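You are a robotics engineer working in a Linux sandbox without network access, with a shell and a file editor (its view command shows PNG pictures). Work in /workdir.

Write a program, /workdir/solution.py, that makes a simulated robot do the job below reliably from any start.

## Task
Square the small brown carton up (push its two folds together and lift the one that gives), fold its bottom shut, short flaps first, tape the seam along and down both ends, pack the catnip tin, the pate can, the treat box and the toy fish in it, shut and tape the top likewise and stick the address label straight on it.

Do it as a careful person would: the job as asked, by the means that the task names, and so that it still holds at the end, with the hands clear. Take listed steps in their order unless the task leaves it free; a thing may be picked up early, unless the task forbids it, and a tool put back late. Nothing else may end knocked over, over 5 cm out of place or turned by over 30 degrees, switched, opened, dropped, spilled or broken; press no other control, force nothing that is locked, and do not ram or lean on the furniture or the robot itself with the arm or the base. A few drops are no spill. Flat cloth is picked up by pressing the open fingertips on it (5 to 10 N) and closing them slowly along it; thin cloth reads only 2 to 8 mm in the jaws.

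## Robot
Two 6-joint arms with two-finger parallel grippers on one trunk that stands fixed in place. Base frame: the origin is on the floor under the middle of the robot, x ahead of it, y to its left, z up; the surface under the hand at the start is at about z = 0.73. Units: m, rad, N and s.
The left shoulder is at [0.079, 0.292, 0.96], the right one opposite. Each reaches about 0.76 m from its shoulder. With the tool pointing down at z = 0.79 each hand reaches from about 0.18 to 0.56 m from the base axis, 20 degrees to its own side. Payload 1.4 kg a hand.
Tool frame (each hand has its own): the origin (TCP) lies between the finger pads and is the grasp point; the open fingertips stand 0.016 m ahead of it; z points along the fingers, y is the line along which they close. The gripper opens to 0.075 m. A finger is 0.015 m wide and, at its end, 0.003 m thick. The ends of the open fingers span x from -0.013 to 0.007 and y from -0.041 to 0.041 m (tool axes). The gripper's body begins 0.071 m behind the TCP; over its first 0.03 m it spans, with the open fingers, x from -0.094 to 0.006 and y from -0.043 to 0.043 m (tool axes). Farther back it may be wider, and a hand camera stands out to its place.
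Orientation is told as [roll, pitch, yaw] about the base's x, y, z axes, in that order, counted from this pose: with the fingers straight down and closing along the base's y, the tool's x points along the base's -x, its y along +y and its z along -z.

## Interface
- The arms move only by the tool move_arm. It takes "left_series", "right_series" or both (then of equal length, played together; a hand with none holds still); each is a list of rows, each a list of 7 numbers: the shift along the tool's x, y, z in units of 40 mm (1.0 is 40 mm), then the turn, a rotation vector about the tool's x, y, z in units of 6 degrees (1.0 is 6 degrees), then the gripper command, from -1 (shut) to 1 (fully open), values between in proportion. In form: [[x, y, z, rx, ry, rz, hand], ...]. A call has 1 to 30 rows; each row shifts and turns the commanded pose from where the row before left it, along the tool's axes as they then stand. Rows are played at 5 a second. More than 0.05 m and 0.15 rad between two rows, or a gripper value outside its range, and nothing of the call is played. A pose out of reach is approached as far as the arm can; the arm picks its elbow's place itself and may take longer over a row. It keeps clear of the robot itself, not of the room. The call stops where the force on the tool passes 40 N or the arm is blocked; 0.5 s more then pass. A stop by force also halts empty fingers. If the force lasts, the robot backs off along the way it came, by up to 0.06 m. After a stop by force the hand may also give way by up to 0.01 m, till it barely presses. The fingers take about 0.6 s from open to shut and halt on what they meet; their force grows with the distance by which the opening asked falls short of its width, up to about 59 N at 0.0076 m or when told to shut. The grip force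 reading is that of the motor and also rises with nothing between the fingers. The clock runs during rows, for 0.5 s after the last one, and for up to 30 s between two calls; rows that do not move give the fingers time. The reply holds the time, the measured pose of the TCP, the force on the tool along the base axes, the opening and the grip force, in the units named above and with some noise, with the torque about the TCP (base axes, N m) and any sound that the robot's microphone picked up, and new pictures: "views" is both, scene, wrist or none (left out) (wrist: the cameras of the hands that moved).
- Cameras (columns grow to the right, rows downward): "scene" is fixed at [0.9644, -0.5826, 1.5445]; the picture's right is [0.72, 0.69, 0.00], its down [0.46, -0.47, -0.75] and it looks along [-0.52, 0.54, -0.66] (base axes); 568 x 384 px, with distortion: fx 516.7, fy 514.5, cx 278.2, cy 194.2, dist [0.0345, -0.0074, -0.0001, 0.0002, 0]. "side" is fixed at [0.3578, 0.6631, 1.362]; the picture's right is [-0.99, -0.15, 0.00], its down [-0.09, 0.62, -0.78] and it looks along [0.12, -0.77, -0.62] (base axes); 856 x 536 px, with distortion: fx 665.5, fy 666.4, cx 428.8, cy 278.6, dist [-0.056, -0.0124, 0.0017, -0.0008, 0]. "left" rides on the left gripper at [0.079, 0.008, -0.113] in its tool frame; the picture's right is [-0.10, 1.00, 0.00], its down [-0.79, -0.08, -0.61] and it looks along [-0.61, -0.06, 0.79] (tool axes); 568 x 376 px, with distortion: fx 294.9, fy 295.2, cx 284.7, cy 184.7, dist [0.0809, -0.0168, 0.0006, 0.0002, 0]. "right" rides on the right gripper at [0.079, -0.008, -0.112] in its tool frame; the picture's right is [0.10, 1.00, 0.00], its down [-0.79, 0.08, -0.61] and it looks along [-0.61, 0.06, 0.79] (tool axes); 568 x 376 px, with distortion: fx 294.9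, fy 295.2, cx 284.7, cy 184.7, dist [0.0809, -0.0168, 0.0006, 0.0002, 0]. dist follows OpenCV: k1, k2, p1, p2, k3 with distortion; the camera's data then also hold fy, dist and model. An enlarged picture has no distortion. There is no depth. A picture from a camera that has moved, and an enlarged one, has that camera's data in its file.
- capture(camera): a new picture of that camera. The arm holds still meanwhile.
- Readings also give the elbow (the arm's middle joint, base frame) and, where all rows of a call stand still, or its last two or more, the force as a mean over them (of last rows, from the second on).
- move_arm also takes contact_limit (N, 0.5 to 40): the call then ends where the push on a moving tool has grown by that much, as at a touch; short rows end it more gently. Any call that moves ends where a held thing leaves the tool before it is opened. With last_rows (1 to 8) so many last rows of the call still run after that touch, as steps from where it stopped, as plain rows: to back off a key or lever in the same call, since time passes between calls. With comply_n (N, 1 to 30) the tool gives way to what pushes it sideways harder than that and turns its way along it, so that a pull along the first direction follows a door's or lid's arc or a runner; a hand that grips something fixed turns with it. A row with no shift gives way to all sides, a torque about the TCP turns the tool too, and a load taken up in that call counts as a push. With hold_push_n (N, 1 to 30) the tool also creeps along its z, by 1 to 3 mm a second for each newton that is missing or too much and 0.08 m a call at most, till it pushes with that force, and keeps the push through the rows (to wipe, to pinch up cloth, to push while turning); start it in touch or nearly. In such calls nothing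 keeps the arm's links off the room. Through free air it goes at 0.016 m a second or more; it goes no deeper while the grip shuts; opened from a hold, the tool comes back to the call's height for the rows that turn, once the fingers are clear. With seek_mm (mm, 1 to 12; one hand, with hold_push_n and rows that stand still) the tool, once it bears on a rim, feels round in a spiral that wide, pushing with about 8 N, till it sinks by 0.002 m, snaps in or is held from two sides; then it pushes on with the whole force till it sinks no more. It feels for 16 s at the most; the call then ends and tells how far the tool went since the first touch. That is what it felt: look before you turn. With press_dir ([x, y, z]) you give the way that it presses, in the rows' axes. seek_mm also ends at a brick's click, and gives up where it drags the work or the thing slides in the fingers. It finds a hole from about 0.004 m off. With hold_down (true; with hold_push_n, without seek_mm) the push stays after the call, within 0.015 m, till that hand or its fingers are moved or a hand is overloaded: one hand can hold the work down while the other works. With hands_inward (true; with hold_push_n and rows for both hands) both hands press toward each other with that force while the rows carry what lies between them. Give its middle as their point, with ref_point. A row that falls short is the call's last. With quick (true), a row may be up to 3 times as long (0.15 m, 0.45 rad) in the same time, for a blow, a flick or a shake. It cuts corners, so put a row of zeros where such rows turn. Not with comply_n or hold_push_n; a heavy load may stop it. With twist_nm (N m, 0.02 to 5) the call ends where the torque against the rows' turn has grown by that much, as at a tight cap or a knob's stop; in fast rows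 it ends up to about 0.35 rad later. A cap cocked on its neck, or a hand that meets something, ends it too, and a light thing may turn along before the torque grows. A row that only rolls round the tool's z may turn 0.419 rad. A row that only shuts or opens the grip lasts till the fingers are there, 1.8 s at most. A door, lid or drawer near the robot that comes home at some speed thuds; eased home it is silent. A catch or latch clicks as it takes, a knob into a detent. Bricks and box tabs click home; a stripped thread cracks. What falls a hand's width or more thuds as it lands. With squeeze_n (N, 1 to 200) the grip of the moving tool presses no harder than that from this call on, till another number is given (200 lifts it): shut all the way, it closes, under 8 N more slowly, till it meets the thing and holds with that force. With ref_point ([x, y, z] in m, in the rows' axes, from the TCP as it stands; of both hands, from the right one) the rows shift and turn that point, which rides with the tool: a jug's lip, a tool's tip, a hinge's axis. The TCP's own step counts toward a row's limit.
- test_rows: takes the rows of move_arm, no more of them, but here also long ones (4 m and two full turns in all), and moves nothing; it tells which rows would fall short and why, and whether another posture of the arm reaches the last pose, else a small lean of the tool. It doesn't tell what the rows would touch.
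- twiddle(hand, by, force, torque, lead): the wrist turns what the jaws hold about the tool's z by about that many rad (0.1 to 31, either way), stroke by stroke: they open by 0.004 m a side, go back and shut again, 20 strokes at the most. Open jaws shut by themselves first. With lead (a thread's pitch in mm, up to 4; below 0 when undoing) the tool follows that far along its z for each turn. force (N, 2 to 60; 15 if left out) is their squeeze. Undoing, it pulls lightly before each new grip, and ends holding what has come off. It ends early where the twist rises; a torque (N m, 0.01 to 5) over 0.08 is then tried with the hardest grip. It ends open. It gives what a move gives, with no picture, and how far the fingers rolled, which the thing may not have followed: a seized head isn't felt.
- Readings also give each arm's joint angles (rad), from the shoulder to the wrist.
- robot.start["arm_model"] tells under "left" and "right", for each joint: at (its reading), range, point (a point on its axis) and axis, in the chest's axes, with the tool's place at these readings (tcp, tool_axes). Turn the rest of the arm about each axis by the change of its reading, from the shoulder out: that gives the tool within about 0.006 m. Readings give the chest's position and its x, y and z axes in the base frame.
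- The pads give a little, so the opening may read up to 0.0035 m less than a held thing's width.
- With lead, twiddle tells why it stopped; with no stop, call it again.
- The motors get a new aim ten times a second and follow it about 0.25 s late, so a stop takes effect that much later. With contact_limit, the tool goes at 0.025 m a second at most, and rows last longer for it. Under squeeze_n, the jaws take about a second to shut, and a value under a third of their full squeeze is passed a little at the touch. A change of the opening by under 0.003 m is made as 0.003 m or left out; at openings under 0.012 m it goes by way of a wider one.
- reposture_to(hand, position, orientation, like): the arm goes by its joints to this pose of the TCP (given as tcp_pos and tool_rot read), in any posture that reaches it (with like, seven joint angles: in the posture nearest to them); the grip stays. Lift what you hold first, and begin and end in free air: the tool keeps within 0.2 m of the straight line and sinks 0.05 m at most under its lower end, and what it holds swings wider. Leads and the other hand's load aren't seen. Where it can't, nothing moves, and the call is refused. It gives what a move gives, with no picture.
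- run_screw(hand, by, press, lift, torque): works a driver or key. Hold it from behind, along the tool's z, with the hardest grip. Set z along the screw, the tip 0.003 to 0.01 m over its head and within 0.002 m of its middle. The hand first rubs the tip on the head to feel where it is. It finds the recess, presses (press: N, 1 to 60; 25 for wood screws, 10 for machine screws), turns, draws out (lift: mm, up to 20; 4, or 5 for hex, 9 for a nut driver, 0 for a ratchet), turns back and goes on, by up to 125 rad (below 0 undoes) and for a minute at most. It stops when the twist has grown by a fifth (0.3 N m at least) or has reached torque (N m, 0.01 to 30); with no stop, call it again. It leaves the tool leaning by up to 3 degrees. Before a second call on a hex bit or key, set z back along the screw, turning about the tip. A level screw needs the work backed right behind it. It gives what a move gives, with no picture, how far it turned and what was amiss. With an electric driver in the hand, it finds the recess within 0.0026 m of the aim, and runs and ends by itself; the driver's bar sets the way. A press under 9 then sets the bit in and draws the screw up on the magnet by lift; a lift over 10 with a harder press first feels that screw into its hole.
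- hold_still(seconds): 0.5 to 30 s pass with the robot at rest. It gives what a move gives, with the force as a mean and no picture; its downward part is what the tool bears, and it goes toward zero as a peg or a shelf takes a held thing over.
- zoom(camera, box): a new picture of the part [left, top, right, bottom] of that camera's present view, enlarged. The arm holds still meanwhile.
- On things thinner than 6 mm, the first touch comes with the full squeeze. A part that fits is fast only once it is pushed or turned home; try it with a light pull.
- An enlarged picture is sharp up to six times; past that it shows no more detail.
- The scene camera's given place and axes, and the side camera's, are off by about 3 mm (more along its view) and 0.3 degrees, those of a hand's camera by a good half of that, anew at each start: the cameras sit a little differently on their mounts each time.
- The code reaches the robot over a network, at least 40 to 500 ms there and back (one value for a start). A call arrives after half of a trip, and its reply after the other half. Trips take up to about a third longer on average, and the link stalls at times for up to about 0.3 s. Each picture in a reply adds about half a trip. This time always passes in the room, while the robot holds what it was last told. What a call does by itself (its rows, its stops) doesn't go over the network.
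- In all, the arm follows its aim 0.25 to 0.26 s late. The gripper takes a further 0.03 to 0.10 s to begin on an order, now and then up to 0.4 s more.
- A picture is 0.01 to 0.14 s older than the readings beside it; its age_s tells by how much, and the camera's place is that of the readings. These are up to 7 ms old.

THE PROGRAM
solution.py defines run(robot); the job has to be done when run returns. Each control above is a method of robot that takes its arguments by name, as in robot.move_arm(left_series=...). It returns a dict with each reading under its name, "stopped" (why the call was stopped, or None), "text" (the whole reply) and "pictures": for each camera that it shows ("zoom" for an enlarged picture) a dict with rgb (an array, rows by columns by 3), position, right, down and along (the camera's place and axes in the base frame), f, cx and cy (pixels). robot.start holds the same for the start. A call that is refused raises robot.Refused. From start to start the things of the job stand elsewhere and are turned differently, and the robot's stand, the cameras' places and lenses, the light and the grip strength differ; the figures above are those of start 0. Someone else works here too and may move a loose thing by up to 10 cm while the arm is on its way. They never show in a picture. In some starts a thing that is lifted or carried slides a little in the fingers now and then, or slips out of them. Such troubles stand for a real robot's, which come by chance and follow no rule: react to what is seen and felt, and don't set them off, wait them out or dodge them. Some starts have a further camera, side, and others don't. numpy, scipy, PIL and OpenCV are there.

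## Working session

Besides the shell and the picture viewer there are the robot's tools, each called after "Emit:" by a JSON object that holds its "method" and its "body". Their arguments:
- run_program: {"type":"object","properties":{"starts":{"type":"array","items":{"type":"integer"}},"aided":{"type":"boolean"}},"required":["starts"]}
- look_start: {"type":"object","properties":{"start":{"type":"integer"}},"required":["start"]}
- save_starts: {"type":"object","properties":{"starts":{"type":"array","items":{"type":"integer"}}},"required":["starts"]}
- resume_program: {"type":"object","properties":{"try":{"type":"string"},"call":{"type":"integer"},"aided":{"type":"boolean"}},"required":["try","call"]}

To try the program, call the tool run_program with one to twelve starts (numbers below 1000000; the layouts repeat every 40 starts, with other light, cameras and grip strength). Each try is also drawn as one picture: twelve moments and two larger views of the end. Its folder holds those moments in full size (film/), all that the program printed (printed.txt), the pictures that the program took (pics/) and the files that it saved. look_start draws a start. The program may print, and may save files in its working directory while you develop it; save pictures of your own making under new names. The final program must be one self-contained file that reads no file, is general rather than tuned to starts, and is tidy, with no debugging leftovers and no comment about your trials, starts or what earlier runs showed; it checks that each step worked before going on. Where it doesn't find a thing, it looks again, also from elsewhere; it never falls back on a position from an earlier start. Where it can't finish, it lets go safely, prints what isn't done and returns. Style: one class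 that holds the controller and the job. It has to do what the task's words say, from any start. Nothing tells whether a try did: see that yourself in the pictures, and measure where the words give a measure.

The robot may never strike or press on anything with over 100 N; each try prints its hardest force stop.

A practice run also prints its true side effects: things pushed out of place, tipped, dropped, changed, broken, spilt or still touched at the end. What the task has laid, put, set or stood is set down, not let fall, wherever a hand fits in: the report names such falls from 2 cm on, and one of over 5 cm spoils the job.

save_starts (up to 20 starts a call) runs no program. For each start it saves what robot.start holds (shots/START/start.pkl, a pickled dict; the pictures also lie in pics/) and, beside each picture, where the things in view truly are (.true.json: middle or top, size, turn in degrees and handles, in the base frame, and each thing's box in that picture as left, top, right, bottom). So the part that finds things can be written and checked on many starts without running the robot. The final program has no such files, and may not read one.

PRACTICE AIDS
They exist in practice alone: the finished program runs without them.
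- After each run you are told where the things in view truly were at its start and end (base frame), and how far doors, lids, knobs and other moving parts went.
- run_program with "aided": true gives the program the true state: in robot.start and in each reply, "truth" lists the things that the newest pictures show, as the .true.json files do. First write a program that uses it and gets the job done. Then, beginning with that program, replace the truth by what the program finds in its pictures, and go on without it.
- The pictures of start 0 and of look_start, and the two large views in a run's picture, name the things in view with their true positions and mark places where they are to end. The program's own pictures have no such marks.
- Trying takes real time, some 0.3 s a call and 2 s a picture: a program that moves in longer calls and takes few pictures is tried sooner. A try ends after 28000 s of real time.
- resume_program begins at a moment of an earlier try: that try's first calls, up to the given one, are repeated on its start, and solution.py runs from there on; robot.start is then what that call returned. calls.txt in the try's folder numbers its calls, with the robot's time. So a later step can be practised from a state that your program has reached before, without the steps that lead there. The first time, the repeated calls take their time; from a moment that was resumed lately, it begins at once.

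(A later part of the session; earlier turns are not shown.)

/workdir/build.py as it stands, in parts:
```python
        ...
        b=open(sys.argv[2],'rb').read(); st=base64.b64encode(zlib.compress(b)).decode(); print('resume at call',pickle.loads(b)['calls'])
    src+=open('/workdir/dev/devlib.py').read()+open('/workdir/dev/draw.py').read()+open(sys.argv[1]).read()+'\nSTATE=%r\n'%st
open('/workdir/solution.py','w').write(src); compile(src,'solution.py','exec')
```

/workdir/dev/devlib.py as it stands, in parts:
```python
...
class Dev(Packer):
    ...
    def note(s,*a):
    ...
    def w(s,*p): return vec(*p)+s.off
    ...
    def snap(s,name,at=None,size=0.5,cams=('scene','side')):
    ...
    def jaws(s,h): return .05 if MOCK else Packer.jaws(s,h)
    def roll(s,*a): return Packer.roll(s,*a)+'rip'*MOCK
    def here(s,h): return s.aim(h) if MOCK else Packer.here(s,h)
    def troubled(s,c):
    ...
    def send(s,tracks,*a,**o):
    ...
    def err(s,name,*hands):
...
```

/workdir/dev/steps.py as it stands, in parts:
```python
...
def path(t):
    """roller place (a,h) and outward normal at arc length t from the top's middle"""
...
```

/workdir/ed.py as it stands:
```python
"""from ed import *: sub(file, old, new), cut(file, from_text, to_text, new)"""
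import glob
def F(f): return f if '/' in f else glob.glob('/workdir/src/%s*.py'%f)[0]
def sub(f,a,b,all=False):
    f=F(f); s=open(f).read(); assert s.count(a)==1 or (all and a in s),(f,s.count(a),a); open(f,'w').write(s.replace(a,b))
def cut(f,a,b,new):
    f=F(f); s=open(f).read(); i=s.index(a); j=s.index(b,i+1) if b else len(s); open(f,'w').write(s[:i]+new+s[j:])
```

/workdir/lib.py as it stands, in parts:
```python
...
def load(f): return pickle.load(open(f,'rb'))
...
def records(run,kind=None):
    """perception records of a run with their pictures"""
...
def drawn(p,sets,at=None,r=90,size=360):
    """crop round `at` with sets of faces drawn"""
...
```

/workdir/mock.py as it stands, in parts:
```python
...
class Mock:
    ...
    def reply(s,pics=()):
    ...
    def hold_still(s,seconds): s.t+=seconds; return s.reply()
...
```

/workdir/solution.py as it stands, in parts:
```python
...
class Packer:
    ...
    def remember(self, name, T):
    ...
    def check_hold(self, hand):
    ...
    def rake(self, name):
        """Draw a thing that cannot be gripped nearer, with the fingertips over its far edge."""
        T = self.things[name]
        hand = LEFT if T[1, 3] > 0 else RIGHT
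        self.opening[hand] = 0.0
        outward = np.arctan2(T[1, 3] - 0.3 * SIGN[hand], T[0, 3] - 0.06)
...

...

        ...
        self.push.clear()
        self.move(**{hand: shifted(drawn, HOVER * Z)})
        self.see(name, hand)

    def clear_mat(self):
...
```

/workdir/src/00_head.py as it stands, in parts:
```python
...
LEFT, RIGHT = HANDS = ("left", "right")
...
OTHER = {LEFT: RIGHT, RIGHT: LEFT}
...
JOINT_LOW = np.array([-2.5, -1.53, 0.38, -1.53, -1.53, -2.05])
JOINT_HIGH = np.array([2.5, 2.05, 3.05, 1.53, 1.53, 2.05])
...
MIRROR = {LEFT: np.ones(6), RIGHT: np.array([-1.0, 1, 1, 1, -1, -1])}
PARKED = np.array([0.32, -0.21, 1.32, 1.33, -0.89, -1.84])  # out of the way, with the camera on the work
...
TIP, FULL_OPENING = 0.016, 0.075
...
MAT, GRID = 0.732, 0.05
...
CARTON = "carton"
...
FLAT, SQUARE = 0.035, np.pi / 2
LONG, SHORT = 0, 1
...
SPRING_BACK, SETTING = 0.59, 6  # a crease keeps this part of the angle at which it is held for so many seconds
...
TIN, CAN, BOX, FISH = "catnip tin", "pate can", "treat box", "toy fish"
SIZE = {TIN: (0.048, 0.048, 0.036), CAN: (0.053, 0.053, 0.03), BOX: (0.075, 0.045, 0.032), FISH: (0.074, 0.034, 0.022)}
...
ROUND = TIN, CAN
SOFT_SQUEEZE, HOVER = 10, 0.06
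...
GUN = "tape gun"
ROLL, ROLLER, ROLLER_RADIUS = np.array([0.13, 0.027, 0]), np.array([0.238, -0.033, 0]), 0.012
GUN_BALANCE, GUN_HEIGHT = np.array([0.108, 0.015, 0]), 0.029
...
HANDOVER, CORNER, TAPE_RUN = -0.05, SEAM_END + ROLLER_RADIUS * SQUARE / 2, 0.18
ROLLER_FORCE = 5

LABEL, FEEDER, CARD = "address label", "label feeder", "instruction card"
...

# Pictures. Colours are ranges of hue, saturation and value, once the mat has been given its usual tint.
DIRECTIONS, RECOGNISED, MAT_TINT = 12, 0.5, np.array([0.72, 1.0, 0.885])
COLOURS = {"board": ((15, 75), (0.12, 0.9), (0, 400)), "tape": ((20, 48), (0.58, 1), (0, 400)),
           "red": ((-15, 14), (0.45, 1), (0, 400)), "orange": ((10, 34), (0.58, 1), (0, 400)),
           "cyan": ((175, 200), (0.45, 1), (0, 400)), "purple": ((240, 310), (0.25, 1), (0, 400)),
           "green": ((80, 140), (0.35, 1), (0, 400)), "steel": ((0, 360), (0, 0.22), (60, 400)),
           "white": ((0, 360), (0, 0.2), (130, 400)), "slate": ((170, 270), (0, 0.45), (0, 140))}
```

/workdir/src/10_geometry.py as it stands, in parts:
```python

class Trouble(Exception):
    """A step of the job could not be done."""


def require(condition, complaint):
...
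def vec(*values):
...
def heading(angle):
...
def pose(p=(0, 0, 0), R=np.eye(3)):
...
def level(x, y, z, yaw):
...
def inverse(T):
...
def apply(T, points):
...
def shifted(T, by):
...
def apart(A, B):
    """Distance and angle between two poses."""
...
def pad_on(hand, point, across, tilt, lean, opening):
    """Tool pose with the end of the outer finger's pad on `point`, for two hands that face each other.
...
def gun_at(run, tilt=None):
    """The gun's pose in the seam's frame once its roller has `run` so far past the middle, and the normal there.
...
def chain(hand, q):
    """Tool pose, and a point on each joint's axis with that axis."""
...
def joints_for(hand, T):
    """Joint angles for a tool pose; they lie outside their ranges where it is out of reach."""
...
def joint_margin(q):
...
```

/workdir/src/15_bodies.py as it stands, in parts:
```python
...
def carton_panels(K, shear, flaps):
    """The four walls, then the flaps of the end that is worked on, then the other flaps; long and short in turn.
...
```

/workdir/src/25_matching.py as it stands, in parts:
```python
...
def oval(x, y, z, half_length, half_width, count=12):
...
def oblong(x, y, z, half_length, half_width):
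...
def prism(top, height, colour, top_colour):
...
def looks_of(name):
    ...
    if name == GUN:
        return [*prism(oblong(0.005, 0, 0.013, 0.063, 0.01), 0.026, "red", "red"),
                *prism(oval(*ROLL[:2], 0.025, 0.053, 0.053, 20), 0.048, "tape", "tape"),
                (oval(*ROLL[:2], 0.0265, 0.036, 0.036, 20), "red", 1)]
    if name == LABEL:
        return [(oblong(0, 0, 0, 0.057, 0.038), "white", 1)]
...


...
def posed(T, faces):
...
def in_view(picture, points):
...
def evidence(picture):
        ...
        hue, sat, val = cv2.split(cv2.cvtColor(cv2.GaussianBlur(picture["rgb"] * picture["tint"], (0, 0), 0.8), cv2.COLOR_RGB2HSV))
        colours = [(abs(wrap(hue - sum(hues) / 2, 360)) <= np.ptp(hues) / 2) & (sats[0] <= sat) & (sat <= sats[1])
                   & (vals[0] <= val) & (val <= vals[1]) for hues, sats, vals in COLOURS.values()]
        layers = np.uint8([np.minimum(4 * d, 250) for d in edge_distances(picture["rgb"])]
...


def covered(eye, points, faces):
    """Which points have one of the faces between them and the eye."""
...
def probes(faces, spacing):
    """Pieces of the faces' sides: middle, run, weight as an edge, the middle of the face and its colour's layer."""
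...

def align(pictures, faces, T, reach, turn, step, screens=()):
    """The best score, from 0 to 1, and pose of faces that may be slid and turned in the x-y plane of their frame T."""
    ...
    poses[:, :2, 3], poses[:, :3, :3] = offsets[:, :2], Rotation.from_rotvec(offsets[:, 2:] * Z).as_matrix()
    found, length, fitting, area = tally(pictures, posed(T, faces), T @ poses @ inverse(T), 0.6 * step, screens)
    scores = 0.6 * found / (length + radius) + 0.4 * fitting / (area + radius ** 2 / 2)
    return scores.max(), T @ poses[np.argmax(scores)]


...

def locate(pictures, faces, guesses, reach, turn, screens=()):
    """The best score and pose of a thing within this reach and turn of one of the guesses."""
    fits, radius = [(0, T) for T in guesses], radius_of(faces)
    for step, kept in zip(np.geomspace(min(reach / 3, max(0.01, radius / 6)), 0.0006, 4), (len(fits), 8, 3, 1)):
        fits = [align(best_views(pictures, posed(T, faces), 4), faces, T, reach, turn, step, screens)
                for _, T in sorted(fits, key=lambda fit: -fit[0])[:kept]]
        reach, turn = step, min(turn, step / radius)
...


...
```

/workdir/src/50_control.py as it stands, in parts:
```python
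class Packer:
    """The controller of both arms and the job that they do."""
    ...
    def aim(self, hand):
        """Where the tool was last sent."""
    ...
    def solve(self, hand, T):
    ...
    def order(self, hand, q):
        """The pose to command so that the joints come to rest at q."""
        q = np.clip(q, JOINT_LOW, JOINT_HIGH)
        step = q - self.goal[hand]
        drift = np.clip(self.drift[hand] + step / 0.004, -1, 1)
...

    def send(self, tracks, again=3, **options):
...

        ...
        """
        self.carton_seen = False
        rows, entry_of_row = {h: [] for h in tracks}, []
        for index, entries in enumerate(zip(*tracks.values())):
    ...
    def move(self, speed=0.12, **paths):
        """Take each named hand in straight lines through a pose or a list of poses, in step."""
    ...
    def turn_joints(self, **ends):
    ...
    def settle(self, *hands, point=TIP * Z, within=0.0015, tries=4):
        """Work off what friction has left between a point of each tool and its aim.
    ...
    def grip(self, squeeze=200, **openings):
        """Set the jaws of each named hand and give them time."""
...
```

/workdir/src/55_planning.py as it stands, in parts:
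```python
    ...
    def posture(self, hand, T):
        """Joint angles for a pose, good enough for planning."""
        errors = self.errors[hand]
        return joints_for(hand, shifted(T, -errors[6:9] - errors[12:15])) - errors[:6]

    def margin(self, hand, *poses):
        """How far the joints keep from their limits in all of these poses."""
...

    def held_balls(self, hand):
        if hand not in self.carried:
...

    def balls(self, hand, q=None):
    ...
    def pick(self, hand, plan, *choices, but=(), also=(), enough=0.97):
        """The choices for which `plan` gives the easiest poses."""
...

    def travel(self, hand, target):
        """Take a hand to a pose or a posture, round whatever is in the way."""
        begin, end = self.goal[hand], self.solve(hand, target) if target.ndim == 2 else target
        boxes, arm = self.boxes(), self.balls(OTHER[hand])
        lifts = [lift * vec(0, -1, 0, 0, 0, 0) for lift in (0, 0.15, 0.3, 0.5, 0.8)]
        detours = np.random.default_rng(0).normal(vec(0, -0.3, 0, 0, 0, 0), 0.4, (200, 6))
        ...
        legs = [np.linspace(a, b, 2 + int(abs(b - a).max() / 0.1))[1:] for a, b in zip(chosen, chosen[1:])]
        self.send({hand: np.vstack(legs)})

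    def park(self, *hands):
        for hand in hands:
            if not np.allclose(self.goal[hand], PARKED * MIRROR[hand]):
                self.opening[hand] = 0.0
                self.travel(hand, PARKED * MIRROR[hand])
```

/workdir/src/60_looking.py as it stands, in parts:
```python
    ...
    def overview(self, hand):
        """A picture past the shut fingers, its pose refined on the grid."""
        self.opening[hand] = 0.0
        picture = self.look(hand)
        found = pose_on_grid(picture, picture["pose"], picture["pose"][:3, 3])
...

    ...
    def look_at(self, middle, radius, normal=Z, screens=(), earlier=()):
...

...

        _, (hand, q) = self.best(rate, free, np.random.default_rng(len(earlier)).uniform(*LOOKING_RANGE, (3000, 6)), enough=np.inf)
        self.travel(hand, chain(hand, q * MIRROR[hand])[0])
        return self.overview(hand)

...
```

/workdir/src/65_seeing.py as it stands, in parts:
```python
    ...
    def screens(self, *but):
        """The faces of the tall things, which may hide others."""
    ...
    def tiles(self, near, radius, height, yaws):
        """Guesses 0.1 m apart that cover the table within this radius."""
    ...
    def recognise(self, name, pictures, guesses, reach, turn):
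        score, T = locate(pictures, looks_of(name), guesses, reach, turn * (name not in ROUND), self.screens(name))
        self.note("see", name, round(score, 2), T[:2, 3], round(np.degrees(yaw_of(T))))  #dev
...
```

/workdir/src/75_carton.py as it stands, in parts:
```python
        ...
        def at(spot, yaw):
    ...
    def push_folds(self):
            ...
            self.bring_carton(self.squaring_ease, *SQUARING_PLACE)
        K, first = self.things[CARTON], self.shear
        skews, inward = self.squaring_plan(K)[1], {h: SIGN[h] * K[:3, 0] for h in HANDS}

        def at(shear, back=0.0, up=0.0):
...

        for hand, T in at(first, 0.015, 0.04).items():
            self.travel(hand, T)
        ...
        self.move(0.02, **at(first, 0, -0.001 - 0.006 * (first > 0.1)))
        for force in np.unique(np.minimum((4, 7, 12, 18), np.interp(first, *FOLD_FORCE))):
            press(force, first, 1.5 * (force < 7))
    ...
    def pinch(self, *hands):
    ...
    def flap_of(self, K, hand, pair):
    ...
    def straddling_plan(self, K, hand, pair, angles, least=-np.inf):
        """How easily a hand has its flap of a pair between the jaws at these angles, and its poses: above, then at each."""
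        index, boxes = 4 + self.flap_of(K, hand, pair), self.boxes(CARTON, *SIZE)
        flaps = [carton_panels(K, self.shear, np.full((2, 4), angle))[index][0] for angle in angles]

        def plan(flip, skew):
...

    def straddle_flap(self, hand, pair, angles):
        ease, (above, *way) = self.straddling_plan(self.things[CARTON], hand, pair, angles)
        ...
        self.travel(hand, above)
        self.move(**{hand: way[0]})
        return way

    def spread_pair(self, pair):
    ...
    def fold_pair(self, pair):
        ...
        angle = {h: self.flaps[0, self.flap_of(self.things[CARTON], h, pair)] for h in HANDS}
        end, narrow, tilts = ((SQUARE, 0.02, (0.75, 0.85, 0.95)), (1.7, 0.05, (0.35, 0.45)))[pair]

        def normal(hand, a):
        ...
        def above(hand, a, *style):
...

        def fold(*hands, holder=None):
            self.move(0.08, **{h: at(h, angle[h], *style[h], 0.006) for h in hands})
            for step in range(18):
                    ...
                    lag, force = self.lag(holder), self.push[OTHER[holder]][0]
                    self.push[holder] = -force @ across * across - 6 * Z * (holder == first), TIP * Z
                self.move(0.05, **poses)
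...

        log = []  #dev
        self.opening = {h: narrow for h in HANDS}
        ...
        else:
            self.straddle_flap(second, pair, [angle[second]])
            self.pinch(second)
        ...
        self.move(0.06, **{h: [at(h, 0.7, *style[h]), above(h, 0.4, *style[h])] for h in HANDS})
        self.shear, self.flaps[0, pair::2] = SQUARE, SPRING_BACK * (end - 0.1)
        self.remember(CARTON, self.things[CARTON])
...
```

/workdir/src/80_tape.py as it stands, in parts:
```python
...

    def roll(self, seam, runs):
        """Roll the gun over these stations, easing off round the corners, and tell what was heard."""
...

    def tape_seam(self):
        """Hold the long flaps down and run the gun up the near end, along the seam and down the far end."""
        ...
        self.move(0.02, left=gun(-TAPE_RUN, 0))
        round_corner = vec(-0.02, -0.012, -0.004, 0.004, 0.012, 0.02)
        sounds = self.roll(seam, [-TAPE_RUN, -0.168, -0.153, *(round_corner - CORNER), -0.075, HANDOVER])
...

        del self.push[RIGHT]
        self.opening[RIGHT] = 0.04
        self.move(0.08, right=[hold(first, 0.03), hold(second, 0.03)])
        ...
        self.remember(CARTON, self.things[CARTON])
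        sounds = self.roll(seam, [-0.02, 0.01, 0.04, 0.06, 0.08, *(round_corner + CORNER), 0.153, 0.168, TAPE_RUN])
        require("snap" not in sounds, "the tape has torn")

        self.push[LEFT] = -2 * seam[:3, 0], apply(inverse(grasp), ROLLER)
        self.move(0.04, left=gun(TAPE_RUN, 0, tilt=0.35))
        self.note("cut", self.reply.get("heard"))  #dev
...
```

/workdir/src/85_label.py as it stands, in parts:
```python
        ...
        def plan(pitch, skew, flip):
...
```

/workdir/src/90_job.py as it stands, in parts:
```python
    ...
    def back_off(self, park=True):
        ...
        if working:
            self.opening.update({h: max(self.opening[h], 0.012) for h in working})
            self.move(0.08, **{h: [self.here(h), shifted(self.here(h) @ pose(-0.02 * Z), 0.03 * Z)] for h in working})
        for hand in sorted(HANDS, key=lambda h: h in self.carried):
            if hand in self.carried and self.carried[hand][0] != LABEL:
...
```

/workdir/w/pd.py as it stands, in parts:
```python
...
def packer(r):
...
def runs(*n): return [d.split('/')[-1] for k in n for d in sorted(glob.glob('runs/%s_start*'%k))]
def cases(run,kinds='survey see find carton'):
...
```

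```bash
cd /workdir && cp -r src dev/src_063 && cat > /tmp/e.py <<'EOF'
from ed import *
# IK near stretch
sub('50','''        q = np.clip(q, JOINT_LOW, JOINT_HIGH)
        step =''','''        q = np.clip(q + max(JOINT_LOW[2] - q[2], 0) * vec(0, -0.5, 1, -0.5, 0, 0), JOINT_LOW, JOINT_HIGH)
        step =''')
sub('50','''        self.carton_seen = False
        rows,''','''        require(min(joint_margin(q) for track in tracks.values() for q in track) > -0.3, "a pose is out of reach")
        self.carton_seen = False
        rows,''')
sub('55','''        """Joint angles for a pose, good enough for planning."""
        errors = self.errors[hand]
        return joints_for(hand, shifted(T, -errors[6:9] - errors[12:15])) - errors[:6]
''','''        """Joint angles for a pose, good enough for planning. Near full stretch they have to be exact."""
        errors = self.errors[hand]
        q = joints_for(hand, shifted(T, -errors[6:9] - errors[12:15])) - errors[:6]
        return self.solve(hand, T) if q[2] < 0.8 and joint_margin(q) > 0 else q
''')
cut('55','''    def margin(self''','''    def held_balls''','')
sub('55','''        self.send({hand: np.vstack(legs)})
''','''        self.send({hand: np.vstack(legs)})

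    def reach(self, hand, T, within=0.004):
        self.travel(hand, self.solve(hand, T))
        self.settle(hand, within=within, tries=3)
''')
sub('55','''    def travel(self, hand, target):
        """Take a hand to a pose or a posture, round whatever is in the way."""
        begin, end = self.goal[hand], self.solve(hand, target) if target.ndim == 2 else target
        boxes, arm = self.boxes(), self.balls(OTHER[hand])
''','''    def travel(self, hand, end):
        """Take an arm to a posture, round whatever is in the way."""
        begin, boxes, arm = self.goal[hand], self.boxes(), self.balls(OTHER[hand])
''')
sub('55','''                self.opening[hand] = 0.0
                self.travel(hand, PARKED''','''                self.travel(hand, PARKED''')
sub('60','self.travel(hand, chain(hand, q * MIRROR[hand])[0])','self.travel(hand, self.solve(hand, chain(hand, q * MIRROR[hand])[0]))')
for f in ('70','75','80','85'): sub(f,'self.travel(','self.reach(',all=True)
sub('70','''        self.reach(hand, shifted(target, 0.035 * Z))
        self.settle(hand, within=0.003)
''','''        self.reach(hand, shifted(target, 0.035 * Z), 0.003)
''')
sub('70','''        self.reach(hand, above)
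        self.settle(hand, within=0.003)
''','''        self.reach(hand, above)
''')
sub('70','''        self.move(**{hand: shifted(drawn, HOVER * Z)})
''','''        self.move(**{hand: shifted(drawn, HOVER * Z)})
        self.remember(name, shifted(T, -0.08 * heading(outward)))
''')
sub('85','''        self.reach(hand, before)
        self.settle(hand, within=0.003)
''','''        self.reach(hand, before, 0.003)
''')
sub('85','''        self.reach(hand, shifted(arc[0], 0.03 * Z))
        self.settle(hand)
''','''        self.reach(hand, shifted(arc[0], 0.03 * Z), 0.0015)
''')
# back_off
sub('90','''            self.opening.update({h: max(self.opening[h], 0.012) for h in working})
            self.move(0.08, **{h: [self.here(h), shifted(self.here(h) @ pose(-0.02 * Z), 0.03 * Z)] for h in working})
''','''            self.move(0.08, **{h: self.here(h) for h in working})
            self.grip(self.squeeze, **{h: max(self.opening[h], 0.03) for h in working})
            self.turn_joints(**{h: self.goal[h] + vec(0, -0.15, 0, 0, 0, 0) for h in working})
''')
# push_folds
sub('75','''        K, first = self.things[CARTON], self.shear
        skews, inward''','''        K, first = self.things[CARTON] @ pose(0.007 * X), self.shear
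        skews, inward''')
cut('75','''        for hand, T in at(first, 0.015, 0.04).items():''','''        for force in np.unique''','''        def landing(back, up):
            return {LEFT: at(first, back, max(up, 0.001))[LEFT], RIGHT: at(first, 0, up)[RIGHT]}

        for hand, T in landing(0.018, 0.04).items():
            self.reach(hand, T)
        self.move(**landing(0.018, 0.008))
        self.settle(*HANDS)
        press(0, first, 1.5)
        low = -0.001 - 0.006 * (first > 0.1)
        self.move(0.03, **landing(0.016, low))
        self.push[LEFT] = 2 * inward[LEFT] - Z, TIP * Z
        self.move(0.02, **landing(0, low))
''')
# straddle
sub('75','''        """How easily a hand has its flap of a pair between the jaws at these angles, and its poses: above, then at each."""
        index, boxes = 4 + self.flap_of(K, hand, pair), self.boxes(CARTON, *SIZE)
        flaps = [carton_panels(K, self.shear, np.full((2, 4), angle))[index][0] for angle in angles]
''','''        """How easily a hand straddles its flap of a pair and takes it through these angles, and its poses from above on."""
        index, boxes = self.flap_of(K, hand, pair), self.boxes(CARTON, *SIZE)
        flaps = [carton_panels(K, self.shear, np.full((2, 4), angle))[4 + index][0] for angle in (self.flaps[0, index], *angles)]
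''')
sub('75','''    def straddle_flap(self, hand, pair, angles):''','''    def straddle_flap(self, hand, pair, angles=()):''')
sub('75','''        self.move(**{hand: way[0]})
        return way
''','''        self.move(0.08, **{hand: way[:2]})
        return way[1:]
''')
sub('75','self.straddle_flap(second, pair, [angle[second]])','self.straddle_flap(second, pair)')
# taping
cut('80','''    def roll(self''','''    def tape_seam''','''    def roller_run(self, seam):
        """How far the roller has come along its way, and how far it is beside the seam."""
        x, y, z = apply(inverse(seam) @ self.here(LEFT) @ inverse(self.carried[LEFT][1]), ROLLER)
        return np.sign(x) * (min(abs(x), CORNER) + max(0, 0.009 - z)), y

    def roll(self, seam, runs):
        """Roll the gun over these stations, pressing lightly until it is round a corner."""
        grasp, sounds = self.carried[LEFT][1], ""
        roller = apply(inverse(grasp), ROLLER)
        for run in runs:
            (T, normal), (reached, aside) = gun_at(run), self.roller_run(seam)
            past = min(run, reached + 0.015) - np.sign(run) * CORNER
            press, drive = (np.interp(past, ROUND_CORNER, forces) for forces in (ROLLER_PRESS, ROLLER_DRIVE))
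            self.push[LEFT] = seam[:3, :3] @ (drive * np.cross(Y, normal) - press * normal), roller
            aimed = apply(inverse(seam) @ self.aim(LEFT), roller)[1]
            self.move(0.04, left=seam @ shifted(T, np.clip(aimed - aside / 2, -0.02, 0.02) * Y) @ grasp)
            sounds += str(self.reply.get("heard"))
            self.note("roll", round(run * 1000), (1000 * apply(inverse(seam) @ self.here(LEFT), roller)).round(), self.reply.get("heard")); sounds += "rip" * MOCK  #dev
            require("snap" not in sounds, "the tape has torn")
            require(abs(self.roller_run(seam)[0] - run) < 0.045, "the roller has left its way")
        self.check_hold(LEFT)
        require("rip" in sounds, "the tape does not stick")
        require(self.roller_run(seam)[0] > runs[-1] - 0.018, "the roller is stuck")

''')
cut('80','''        round_corner = vec(''','''
        del self.push[RIGHT]''','''        self.roll(seam, [-TAPE_RUN, -0.168, -0.153, *(ROUND_CORNER - CORNER), HANDOVER])
''')
cut('80','''        sounds = self.roll(seam, [-0.02''','''
        self.push[LEFT] = -2 *''','''        self.roll(seam, [-0.02, 0.01, 0.04, 0.06, 0.08, *(ROUND_CORNER + CORNER), TAPE_RUN])
''')
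sub('00','''ROLLER_FORCE = 5
''','''ROUND_CORNER = np.array([-0.02, -0.012, 0.008, 0.02, 0.035, 0.05])  # stations, and the forces on the roller there
ROLLER_PRESS, ROLLER_DRIVE = (5, 2, 0.3, 2, 5, 5), (0.5, 0.5, 1.5, 1.5, 0.8, 0.5)
''')
sub('dev/devlib.py','''    def roll(s,*a): return Packer.roll(s,*a)+'rip'*MOCK
''','')
EOF
./r /tmp/e.py; grep -n "squeeze" src/*.py | cut -c1-150; grep -n "\.margin(" src/*.py dev/devlib.py mock.py | head
```

```text
src/50_control.py:154:    def grip(self, squeeze=200, **openings):
src/50_control.py:157:        self.stay(*openings, rows=2, squeeze_n=squeeze)
src/75_carton.py:487:            self.send({h: [self.solve(h, T)] * 2 for h, T in at(opening, -depth).items()}, squeeze_n=30)
src/90_job.py:11:            self.grip(self.squeeze, **{h: max(self.opening[h], 0.03) for h in working})
```

```bash
cd /workdir && cat > /tmp/e.py <<'EOF'
from ed import *
cut('90','''            self.move(0.08, **{h: self.here(h)''','''        for hand in sorted''','''            self.opening.update({h: max(self.opening[h], 0.03) for h in working})
            self.move(0.08, **{h: [self.here(h)] * 3 + [shifted(self.here(h) @ pose(-0.045 * Z), 0.02 * Z)] for h in working})
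''')
sub('75','''        def fold(*hands, holder=None):
''','''        def astride(hand, _, lean):
            return [pad_on(hand, hinge[hand] + out * normal(hand, 0) + up * Z, across, 0.45, lean, 0.045)
                    for out, up in ((0.018, 0.05), (0.008, 0.004), (0.004, -0.018))]

        def fold(*hands, holder=None):
''')
sub('75','''- 6 * Z * (holder == first), TIP * Z''','''- weight * Z * (holder == first), TIP * Z''')
sub('75','''        end, narrow, tilts = ((SQUARE, 0.02, (0.75, 0.85, 0.95)), (1.7, 0.05, (0.35, 0.45)))[pair]''','''        end, narrow, weight, tilts = ((SQUARE, 0.02, 6, (0.75, 0.85, 0.95)), (1.7, 0.05, 4, (0.35, 0.45)))[pair]''')
cut('75','''        log = []  #dev''','''        self.shear, self.flaps[0, pair::2] = SQUARE''','''        def plan(hand, *style):
            return [above(hand, angle[hand], *style), at(hand, end, *style, 0.012)] + astride(hand, *style)[2:] * (hand == first)

        log = []  #dev
        second, first = sorted(HANDS, key=angle.get)
        self.opening = {h: narrow for h in HANDS}
        style = {h: self.pick(h, lambda *p: plan(h, *p), tilts, (0.15, 0.25, 0.35, 0, 0.55, 0.7),
                              but=(CARTON,), also=self.solids[CARTON][4:8:2] * (pair == SHORT), enough=0.6) for h in HANDS}
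        self.opening = {h: 0.06 for h in HANDS}
        self.reach(first, above(first, angle[first], *style[first]))
        together = angle[second] > 0.3 or pair == SHORT and abs(self.shear - SQUARE) > 0.09
        if together:
            self.reach(second, above(second, angle[second], *style[second]))
            fold(*HANDS)
        else:
            self.straddle_flap(second, pair)
            self.pinch(second)
            fold(first, holder=second)
            self.push, self.opening[first] = {first: (-Z, TIP * Z)}, 0.045
            self.move(0.06, **{first: astride(first, *style[first])[1:]})
            self.snap("fold1", self.things[CARTON][:3, 3] + .05 * Z, .6, ("scene",)); self.err("astride", first)  #dev
            self.grip(**{second: 0.06})
            fold(second, holder=first)
        self.robot.hold_still(seconds=SETTING)
        self.snap("fold2", self.things[CARTON][:3, 3] + .05 * Z, .6, ("scene",))  #dev
        self.push.clear()
        held = {} if together else {first: astride(first, *style[first])}
        self.move(0.06, **{h: held[h][2] if h in held else at(h, 1.15, *style[h]) for h in HANDS})
        self.opening = {h: 0.045 for h in HANDS}
        self.move(0.06, **{h: held[h][1::-1] if h in held else [at(h, 0.7, *style[h]), above(h, 0.4, *style[h])] for h in HANDS})
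''')
EOF
./r /tmp/e.py; cat mockall.sh; python3 build.py dev/f1.py && time sh mockall.sh 1 2 6 8 2>&1 | cut -c1-220 | tail -30
```

```text
#!/bin/sh
# mockall.sh layouts...: problems of the kinematic smoke test
echo "$@" | tr ' ' '\n' | OMP_NUM_THREADS=1 OPENBLAS_NUM_THREADS=1 xargs -P2 -I{} sh -c 'timeout 250 python3 -u mock.py {} > /tmp/mock_{}.txt 2>&1'
for n in "$@"; do awk -v n=$n '/^[a-z_]+$/{s=$0} /TROUBLE|RANGE|near|room -/{ $1=""; if(!seen[$0]++ && c[s]++<2) print n, s, $0} /^mock ok/{ok=1} END{if(!ok) print n, s, "unfinished"}' /tmp/mock_$n.txt; done | sed 's/np.float64//g; s/ require <.*//' | cut -c1-130
1 stick_label  near {'arms': 0}
2 stick_label  near {'arms': -1}
6 stick_label  near {'arms': 0}
6 stick_label  RANGE left [-0.56 1.35 0.05 1.52 -0.22 0.8 ]
8 stick_label  near {'arms': -1}
8 stick_label  travel right room -0.014020311640639181
real	0m46.487s
user	1m13.923s
sys	0m0.503s
```

```bash
cd /workdir && for n in 1 6; do awk '/^fold_(short|long)/{p=1} /^(turn_gun|tape_end|stick_label)/{p=0} p' /tmp/mock_$n.txt | cut -c1-110 | head -16; done; grep -A8 "^pack" /tmp/mock_1.txt | cut -c1-100; grep -A12 "^stick_label" /tmp/mock_6.txt | cut -c1-150; cat lib.py | head -70
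```

```text
fold_short_flaps
  104 pick place 1.0 False [0.404 0.   ] 1.57 now 1
  104 pick shift 0.72 [1, 0.3, 'right', 6, 1]
  111 pick left 0.82 [0.35, 0.25]
  111 pick right 1 [0.35, 0.35]
  125 pick place 1.0 False [0.404 0.   ] 1.57 now 1
  125 pick left 1 [0.3, 0.1]
  125 pick right 1 [0.3, 0.1]
fold_long_flaps
  151 pick place 0.82 False [0.404 0.04 ] 0.4 now -5.26
  151 pick shift 1 [1, 0.6, 'right', 6, 1]
  159 pick left 1 [0.75, 0.15]
  159 pick right 0.7 [0.75, 0.25]
  160 pick straddle left 0.93
fold_short_flaps
  350 pick place 1.0 False [0.404 0.   ] 1.57 now 1
fold_short_flaps
  103 pick place 1.0 False [0.452 0.   ] 1.57 now -1.55
  103 pick shift 0.45 [1, -0.3, 'left', 6, -1]
  111 pick left 0.83 [0.35, 0.25]
  111 pick right 1 [0.35, 0.35]
  125 pick place 1.0 False [0.452 0.   ] 1.57 now 1
  125 pick left 1 [0.3, 0.1]
  125 pick right 1 [0.3, 0.1]
fold_long_flaps
  151 pick place 0.69 False [0.452 0.08 ] 0.55 now -7.91
  151 pick shift 1 [1, 1, 'right', 6, 1]
  159 pick left 1 [0.75, 0.15]
  159 pick right 1 [0.75, 0.55]
  160 pick straddle left 0.78
fold_short_flaps
  369 pick place 1.0 False [0.452 0.   ] 1.57 now 1
pack
  256 pick place 1.14 False [ 0.404 -0.02 ] -0.9 now -10.69
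  256 pick shift 1 [1, 0.3, 'left', 6, 1]
  263 pick straddle left 0.87
  265 pick straddle right 0.92
  276 pick place 1.17 False [ 0.404 -0.02 ] -0.9 now 1.17
  276 pick straddle left 1
  278 pick straddle right 0.9
  289 pick place 1.0 False [ 0.404 -0.02 ] -0.9 now 1
stick_label
  520 pick label 0.68 [0.15, 0.3, 1] right
  525 pick lay 0.45 [0.465 0.01  0.837] [0.3, 4.5, 0]
  533 near {'arms': 0}
  541 RANGE left [-0.56  1.35  0.05  1.52 -0.22  0.8 ]
  541 TROUBLE a pose is out of reach require < send < send < move < lay_label < achieve
mock ok 547 calls 1257 s
import glob,pickle
exec(''.join(open(f).read() for f in sorted(glob.glob('/workdir/src/*.py'))))
from mont import mont
np.set_printoptions(precision=3,suppress=True,linewidth=220)
def load(f): return pickle.load(open(f,'rb'))
def plane_view(p,origin,u,v,size,res,tick=0.01):
    """picture of the plane origin+a*u+b*v (a right, b up), with tick marks"""
    a=np.arange(size[0],size[1],res); b=np.arange(size[3],size[2],-res)
    P=vec(*origin)+a[None,:,None]*vec(*u)+b[:,None,None]*vec(*v); uv=project(p,P).astype(np.float32)
    im=cv2.remap(p['rgb'][:,:,::-1].copy(),uv[...,0],uv[...,1],cv2.INTER_CUBIC)
    if tick:
        for i in np.arange(np.ceil(size[0]/tick),size[1]/tick):
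            for j in np.arange(np.ceil(size[2]/tick),size[3]/tick):
                c=(int(round((i*tick-size[0])/res)),int(round((size[3]-j*tick)/res))); cv2.circle(im,c,1 if (i%5 or j%5) else 3,(255,0,0),-1)
                if i%5==0 and j%5==0: cv2.putText(im,'%d,%d'%(round(i*tick*1000),round(j*tick*1000)),(c[0]+3,c[1]-3),0,.4,(255,255,255),1)
    return im
def loadpng(f):
    import json
    p=json.load(open(f[:-4]+'.json')); p['rgb']=cv2.imread(f)[:,:,::-1].copy(); p['pose']=stated_pose(p); return p
def records(run,kind=None):
    """perception records of a run with their pictures"""
    d='/workdir/runs/'+run; F={h:sorted(glob.glob(d+'/pics/*_%s.png'%h),key=lambda f:int(f.split('/')[-1].split('_')[0])) for h in HANDS}
    D=[r for r in load(d+'/data.pkl') if kind is None or r['kind'] in kind.split()]
    for r in D:
        r['run']=run
        for p in r['pics']: p['rgb']=cv2.imread(F[p['id'][0]][p['id'][1]])[:,:,::-1].copy(); p['hidden']=cv2.imdecode(p['hidden'],0)>0
    return D
def drawn(p,sets,at=None,r=90,size=360):
    """crop round `at` with sets of faces drawn"""
    c=project(p,np.vstack([f[0] for f in sets[0]]).mean(0) if at is None else at); k=size/(2*r); M=np.array([[k,0,size/2-k*c[0]],[0,k,size/2-k*c[1]]])
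    im=p['rgb'][:,:,::-1].copy(); im[p['hidden']]//=2; im=cv2.warpAffine(im,M,(size,size),flags=cv2.INTER_CUBIC)
    for faces,col in zip(sets,((255,0,255),(0,255,0),(255,255,0))):
        if not faces: continue
        P=probes(faces,.006)[0]
        for uv in project(p,P[~covered(p['pose'][:3,3],P,faces)]): cv2.circle(im,tuple(np.clip(M@np.r_[uv,1],-9,999).round().astype(int)),0,col,-1)
    return im
```

```bash
cd /workdir && ls -t w | head -12; cat w/g3.py; ls runs | grep -E "^06[23]"; cat > /tmp/e.py <<'EOF'
from ed import *
sub('/workdir/lib.py',"p['hidden']=cv2.imdecode(p['hidden'],0)>0","p['hidden']=cv2.imdecode(p['hidden'],0)>0; p['tint']=np.float32(p['tint']*(vec(.72/.66,1,.885/.86) if run<'064' else 1))")
EOF
./r /tmp/e.py; cat > /tmp/a.py <<'EOF'
from w.pd import *
import collections
for run in runs('062','063'):
    if os.path.exists('runs/%s/data.pkl'%run):
        D=load('runs/%s/data.pkl'%run); print(run,dict(collections.Counter((r['kind'],'truth' in r) for r in D)))
EOF
./r /tmp/a.py | sed "s/['() ]//g"
```

```text
g4.py
g3.py
pd.py
g2.py
g1.py
far2.py
far.py
maps.py
layouts.pkl
layouts.py
t1.py
meas.py
from w.pd import *
S={}
for run in runs('063'):
  for r,n,T,f,P in cases(run):
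    s=packer(r); pts,_,_,mid,col=probes(f,.008); inner=mid+(pts-mid)*np.resize((.85,.4,.68),len(pts))[:,None]
    for p in P:
        ok=~covered(p['pose'][:3,3],inner,f+s.screens(n))&in_view(p,inner); hsv=cv2.cvtColor(cv2.GaussianBlur(p['rgb']*p['tint'],(0,0),.8),cv2.COLOR_RGB2HSV); u,v=project(p,inner[ok]).round().astype(int).T
        for c,x in zip(col[ok],hsv[v,u]): S.setdefault((n,list(COLOURS)[c-DIRECTIONS]),[]).append(x)
        if r['kind']=='survey' or n==CARTON:
          for k,q in (('wood',oval(s.front+.2,s.side-1.,MAT,.08,.08,30)),('mat',oval(s.front+.33,s.side-.1,MAT,.03,.03,30))):
            u,v=project(p,q[in_view(p,q)]).astype(int).T; S.setdefault((k,'board'),[]).extend(hsv[v,u])
for (n,c),x in sorted(S.items()):
    x=np.array(x); h,sa,va=COLOURS[c]; x[:,0]=sum(h)/2+wrap(x[:,0]-sum(h)/2,360); q=np.percentile(x,(3,15,50,85,97),axis=0)
    print(n[:12].ljust(12),c.ljust(6),q[:,0].round().astype(int),(100*q[:,1]).round().astype(int),q[:,2].round().astype(int),'fit %.2f'%np.mean((x[:,0]>=h[0])&(x[:,0]<=h[1])&(x[:,1]>=sa[0])&(x[:,1]<=sa[1])&(x[:,2]>=va[0])&(x[:,2]<=va[1])))
062_start15
062_start22
062_start26
062_start6
062_start8
063_start1
063_start10
063_start15
063_start2
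063_start22
063_start26
063_start6
063_start8
062_start15{survey,True:1,see,True:4,carton,False:1}
062_start22{survey,True:1,see,True:4,carton,False:1}
062_start26{survey,True:1,see,True:9,find,True:12}
062_start6{survey,True:1,see,True:6,find,True:3,carton,False:1}
062_start8{survey,True:1,see,True:9}
063_start1{survey,True:1,see,True:8,carton,True:18,find,True:4,grip,True:1,tape,False:1}
063_start10{survey,True:1,see,True:5,find,True:2}
063_start15{survey,True:1,see,True:7,carton,True:16,find,True:3}
063_start2{survey,True:1,see,True:6,carton,True:14,find,True:18}
063_start22{survey,True:1,see,True:9,find,True:11,carton,True:12}
063_start26{survey,True:1,see,True:5,find,True:2,carton,True:8}
063_start6{survey,True:1,see,True:7,carton,True:14,find,True:9}
063_start8{survey,True:1,see,True:14,find,True:28,carton,True:13,grip,True:2}
```

```bash
cd /workdir && sed -i "s/runs('063')/runs('062','063')/" w/g3.py && ./r w/g3.py; cat > w/g5.py <<'EOF'
from w.pd import *
ims=[]
for run in ['063_start1','063_start22','063_start8']:
  seen=set()
  for r,n,T,f,P in cases(run,'see survey'):
    if n in (TIN,CAN,BOX,FISH) and (n,r['kind']) not in seen:
        seen.add((n,r['kind'])); p=dict(P[-1]); p['rgb']=np.uint8(np.clip(p['rgb']*p['tint'],0,255)); ims.append(drawn(p,[f],r=70 if r['kind']=='see' else 35,size=180))
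cv2.imwrite('pics/m.png',np.vstack([np.hstack(ims[i:i+8]) for i in range(0,len(ims)-7,8)]))
EOF
./r w/g5.py
```

```text
Traceback (most recent call last):
  File "/workdir/w/g3.py", line 4, in <module>
    for r,n,T,f,P in cases(run):
                     ~~~~~^^^^^
  File "/workdir/w/pd.py", line 10, in cases
    for r in records(run,kinds):
             ~~~~~~~^^^^^^^^^^^
  File "/workdir/lib.py", line 26, in records
    for p in r['pics']: p['rgb']=cv2.imread(F[p['id'][0]][p['id'][1]])[:,:,::-1].copy(); p['hidden']=cv2.imdecode(p['hidden'],0)>0; p['tint']=np.float32(p['tint']*(vec(.72/.66,1,.885/.86) if run<'064' else 1))
                                            ~^^^^^^^^^^^^
KeyError: '0'
```

```bash
cd /workdir && sed -i "s/runs('062','063')/runs('063')/" w/g3.py && ./r w/g3.py
```

```text
carton       board  [29 31 34 42 57] [22 31 40 50 60] [ 38  69 127 255 263] fit 0.99
catnip tin   green  [ 44  90 116 135 148] [ 8 16 26 38 44] [ 35  61  91 125 154] fit 0.19
catnip tin   steel  [ 10  21  54 215 344] [ 1  2  4  8 14] [ 73 127 195 259 266] fit 0.98
label feeder slate  [ 49 131 208 383 395] [ 2  5  9 19 43] [ 28  42  64 159 224] fit 0.37
label feeder white  [ 12  19 203 265 327] [ 1  2  5  9 13] [168 222 254 264 274] fit 0.99
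mat          board  [ 11  29  46 155 157] [14 24 33 69 75] [ 72  93 129 160 260] fit 0.48
pate can     purple [126 159 231 367 419] [ 4  8 16 27 38] [ 45  62  93 124 153] fit 0.12
pate can     steel  [  7  21  78 302 352] [ 1  2  5 10 17] [ 81 118 186 257 263] fit 0.98
tape gun     red    [ 1  3  4  8 14] [30 47 64 72 76] [ 62  93 191 246 263] fit 0.85
tape gun     tape   [ 8 23 31 37 52] [12 34 59 74 79] [ 48  73 124 215 257] fit 0.45
toy fish     cyan   [174 182 185 186 186] [39 54 58 62 67] [ 41 100 188 226 247] fit 0.94
treat box    orange [20 23 26 39 71] [ 5 28 63 78 85] [ 59  90 151 250 262] fit 0.55
wood         board  [30 31 33 37 41] [34 40 45 48 50] [201 215 237 249 259] fit 1.00
```

View /workdir/pics/m.png

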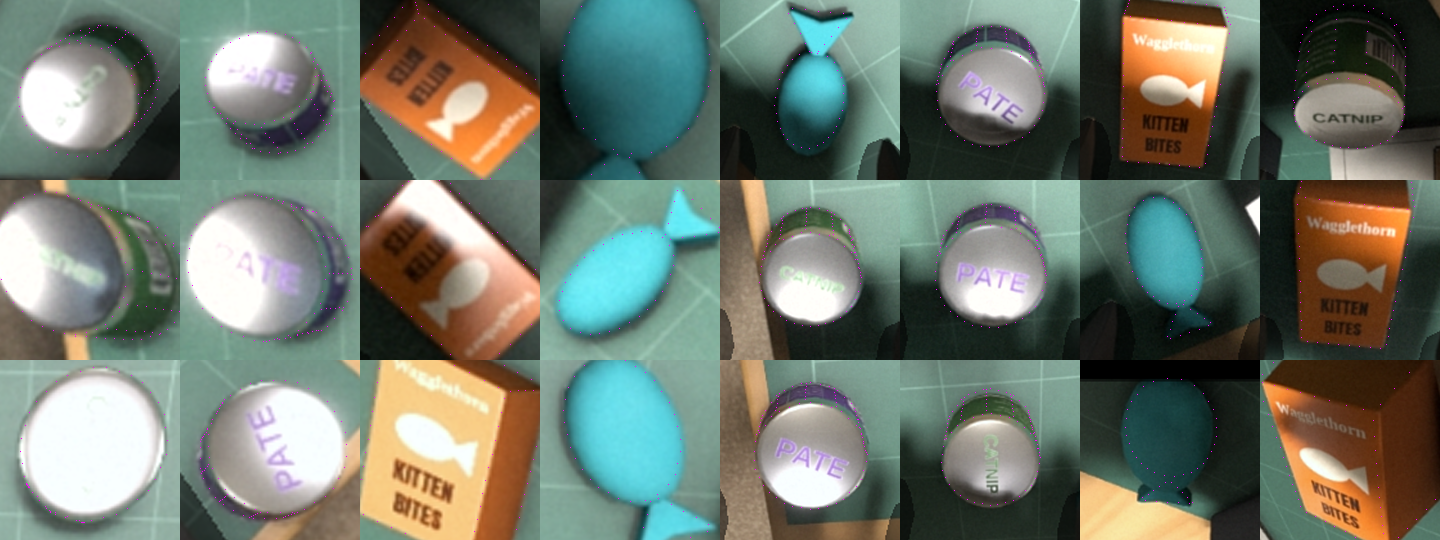

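```bash
cd /workdir && cat > /tmp/e.py <<'EOF'
from ed import *
cut('00','COLOURS = {','\n\nclass Trouble','''COLOURS = {"board": ((15, 70), (0.15, 0.9), 0), "tape": ((18, 45), (0.52, 1), 0),
           "red": ((-15, 15), (0.4, 1), 0), "orange": ((12, 45), (0.52, 1), 0),
           "cyan": ((173, 200), (0.4, 1), 0), "purple": ((205, 340), (0.1, 1), 0),
           "green": ((55, 142), (0.12, 1), 0), "steel": ((0, 360), (0, 0.2), 60),
           "white": ((0, 360), (0, 0.2), 130), "slate": ((0, 360), (0, 0.22), 0)}
''')
sub('25','''& (sats[0] <= sat) & (sat <= sats[1])
                   & (vals[0] <= val) & (val <= vals[1]) for hues, sats, vals in COLOURS.values()]''','''& (sats[0] <= sat) & (sat <= sats[1]) & (val >= least)
                   for hues, sats, least in COLOURS.values()]''')
sub('00','Colours are ranges of hue, saturation and value, once','Colours are ranges of hue and saturation and a least value, once')
cut('25','''        return [*prism(oblong(0.005''','''    if name == LABEL''','''        return [*prism(oblong(0.007, 0, 0.015, 0.063, 0.01), 0.03, "red", "red"),
                *prism(oval(0.128, 0.027, 0.025, 0.054, 0.054, 20), 0.046, "tape", "tape"),
                (oval(0.128, 0.027, 0.0265, 0.038, 0.038, 20), "red", 1)]
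''')
sub('25','''def align(pictures, faces, T, reach, turn, step, screens=()):''','''def align(pictures, faces, T, reach, turn, step, screens, taken):''')
sub('25','''T @ poses @ inverse(T), 0.6 * step, screens)
    scores = 0.6 * found / (length + radius) + 0.4 * fitting / (area + radius ** 2 / 2)
''','''T @ poses @ inverse(T), 0.6 * step + 0.0003, screens)
    doubt = min(radius, 0.05)
    scores = (found / (length + doubt)) ** 0.6 * (fitting / (area + doubt ** 2 / 2)) ** 0.4
    for spot in taken:
        scores *= np.linalg.norm(apply(T, poses[:, :3, 3]) - spot, axis=1) > 0.03
''')
sub('25','''def locate(pictures, faces, guesses, reach, turn, screens=()):
    """The best score and pose of a thing within this reach and turn of one of the guesses."""''','''def locate(pictures, faces, guesses, reach, turn, screens=(), taken=()):
    """The best score and pose of a thing within this reach and turn of one of the guesses, off the spots that are taken."""''')
sub('25','reach, turn, step, screens)\n','reach, turn, step, screens, taken)\n')
sub('65','''        score, T = locate(pictures, looks_of(name), guesses, reach, turn * (name not in ROUND), self.screens(name))''','''        taken = [self.things[other][:3, 3] for other in ROUND if other != name and other in self.things]
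        score, T = locate(pictures, looks_of(name), guesses, reach, turn * (name not in ROUND), self.screens(name), taken)''')
EOF
./r /tmp/e.py; cat > w/g6.py <<'EOF'
"""true and false scores of things"""
from w.pd import *
import sys,multiprocessing as mp
def one(run):
    out=[]
    for r in records(run,KINDS):
        s=packer(r)
        for n,T in r.get('truth',{}).items():
            if n==CARTON or r['kind']!='survey' and n!=r['arg'] or NAMES and n.split()[-1] not in NAMES: continue
            if r['kind']=='find' and len(r['pics'])>2: continue
            P=r['pics']; f=looks_of(n); sc=s.screens(n); pts=probes(posed(T,f),.01)[0]
            vis=max((in_view(p,pts)&~covered(p['pose'][:3,3],pts,sc)).mean() for p in P)
            a,A=locate(P,f,[T@level(.004,-.003,0,.05)],.012,.25*(n not in ROUND),sc); e=apart(A,T)
            taken=[r['truth'].get(o,s.things[o])[:3,3] for o in ROUND if o!=n]+[T[:3,3]]
            yaws=SQUARE*np.arange({TIN:1,CAN:1,BOX:2}.get(n,4)); h=MAT+GUN_HEIGHT*(n==GUN)
            if r['kind']=='see': b,B=locate(P,f,[shifted(T,.05*heading(k)) for k in range(6)],.012,.25*(n not in ROUND),sc,taken)
            else: b,B=locate(P,f,s.tiles(*((vec(s.front+.25,s.side-.35),.55) if r['kind']=='survey' else (T[:3,3],.3)),h,yaws),.05,SQUARE/2*(n not in ROUND),sc,taken)
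            out.append((r['kind'],n,a,b,vis,e[0],e[1]*(n not in ROUND),run[9:]+'@%d'%r['n']))
    return out
KINDS=sys.argv[2]; NAMES=sys.argv[3:]
with mp.Pool(2) as P: O=sum(P.map(one,runs(*sys.argv[1].split()),1),[])
for k in sorted({o[:2] for o in O}):
    L=[o for o in O if o[:2]==k]; V=[o for o in L if o[4]>.35]
    print(k[0],k[1].split()[-1],len(V),'true',' '.join('%.2f(%s v%.1f)'%(o[2],o[7],o[4]) for o in sorted(V,key=lambda o:o[2])[:3]),'med %.2f'%np.median([o[2] for o in V]),'| false',' '.join('%.2f(%s)'%(o[3],o[7]) for o in sorted(L,key=lambda o:-o[3])[:2]),'| err %.0f %.0f mm %.0f deg'%(*np.percentile([o[5]*1000 for o in V],(50,100)),np.degrees(max(o[6] for o in V))))
EOF
export OMP_NUM_THREADS=1 OPENBLAS_NUM_THREADS=1; time ./r w/g6.py 063 "survey see find"
```

```text
Traceback (most recent call last):
  File "/tmp/e.py", line 2, in <module>
    cut('00','COLOURS = {','\n\nclass Trouble','''COLOURS = {"board": ((15, 70), (0.15, 0.9), 0), "tape": ((18, 45), (0.52, 1), 0),
    ~~~^^^^^^^^^^^^^^^^^^^^^^^^^^^^^^^^^^^^^^^^^^^^^^^^^^^^^^^^^^^^^^^^^^^^^^^^^^^^^^^^^^^^^^^^^^^^^^^^^^^^^^^^^^^^^^^^^^^^^^^^^^^^
  File "/workdir/ed.py", line 7, in cut
    f=F(f); s=open(f).read(); i=s.index(a); j=s.index(b,i+1) if b else len(s); open(f,'w').write(s[:i]+new+s[j:])
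                                              ~~~~~~~^^^^^^^
ValueError: substring not found
multiprocessing.pool.RemoteTraceback: 
"""
Traceback (most recent call last):
  File "/workdir/w/g6.py", line 17, in one
    else: b,B=locate(P,f,s.tiles(*((vec(s.front+.25,s.side-.35),.55) if r['kind']=='survey' else (T[:3,3],.3)),h,yaws),.05,SQUARE/2*(n not in ROUND),sc,taken)
              ~~~~~~^^^^^^^^^^^^^^^^^^^^^^^^^^^^^^^^^^^^^^^^^^^^^^^^^^^^^^^^^^^^^^^^^^^^^^^^^^^^^^^^^^^^^^^^^^^^^^^^^^^^^^^^^^^^^^^^^^^^^^^^^^^^^^^^^^^^^^^^^^
TypeError: locate() takes from 5 to 6 positional arguments but 7 were given
"""

The above exception was the direct cause of the following exception:

Traceback (most recent call last):
  File "/workdir/w/g6.py", line 21, in <module>
    with mp.Pool(2) as P: O=sum(P.map(one,runs(*sys.argv[1].split()),1),[])
                                ~~~~~^^^^^^^^^^^^^^^^^^^^^^^^^^^^^^^^^^
TypeError: locate() takes from 5 to 6 positional arguments but 7 were given

real	0m5.384s
user	0m7.923s
sys	0m0.455s
```

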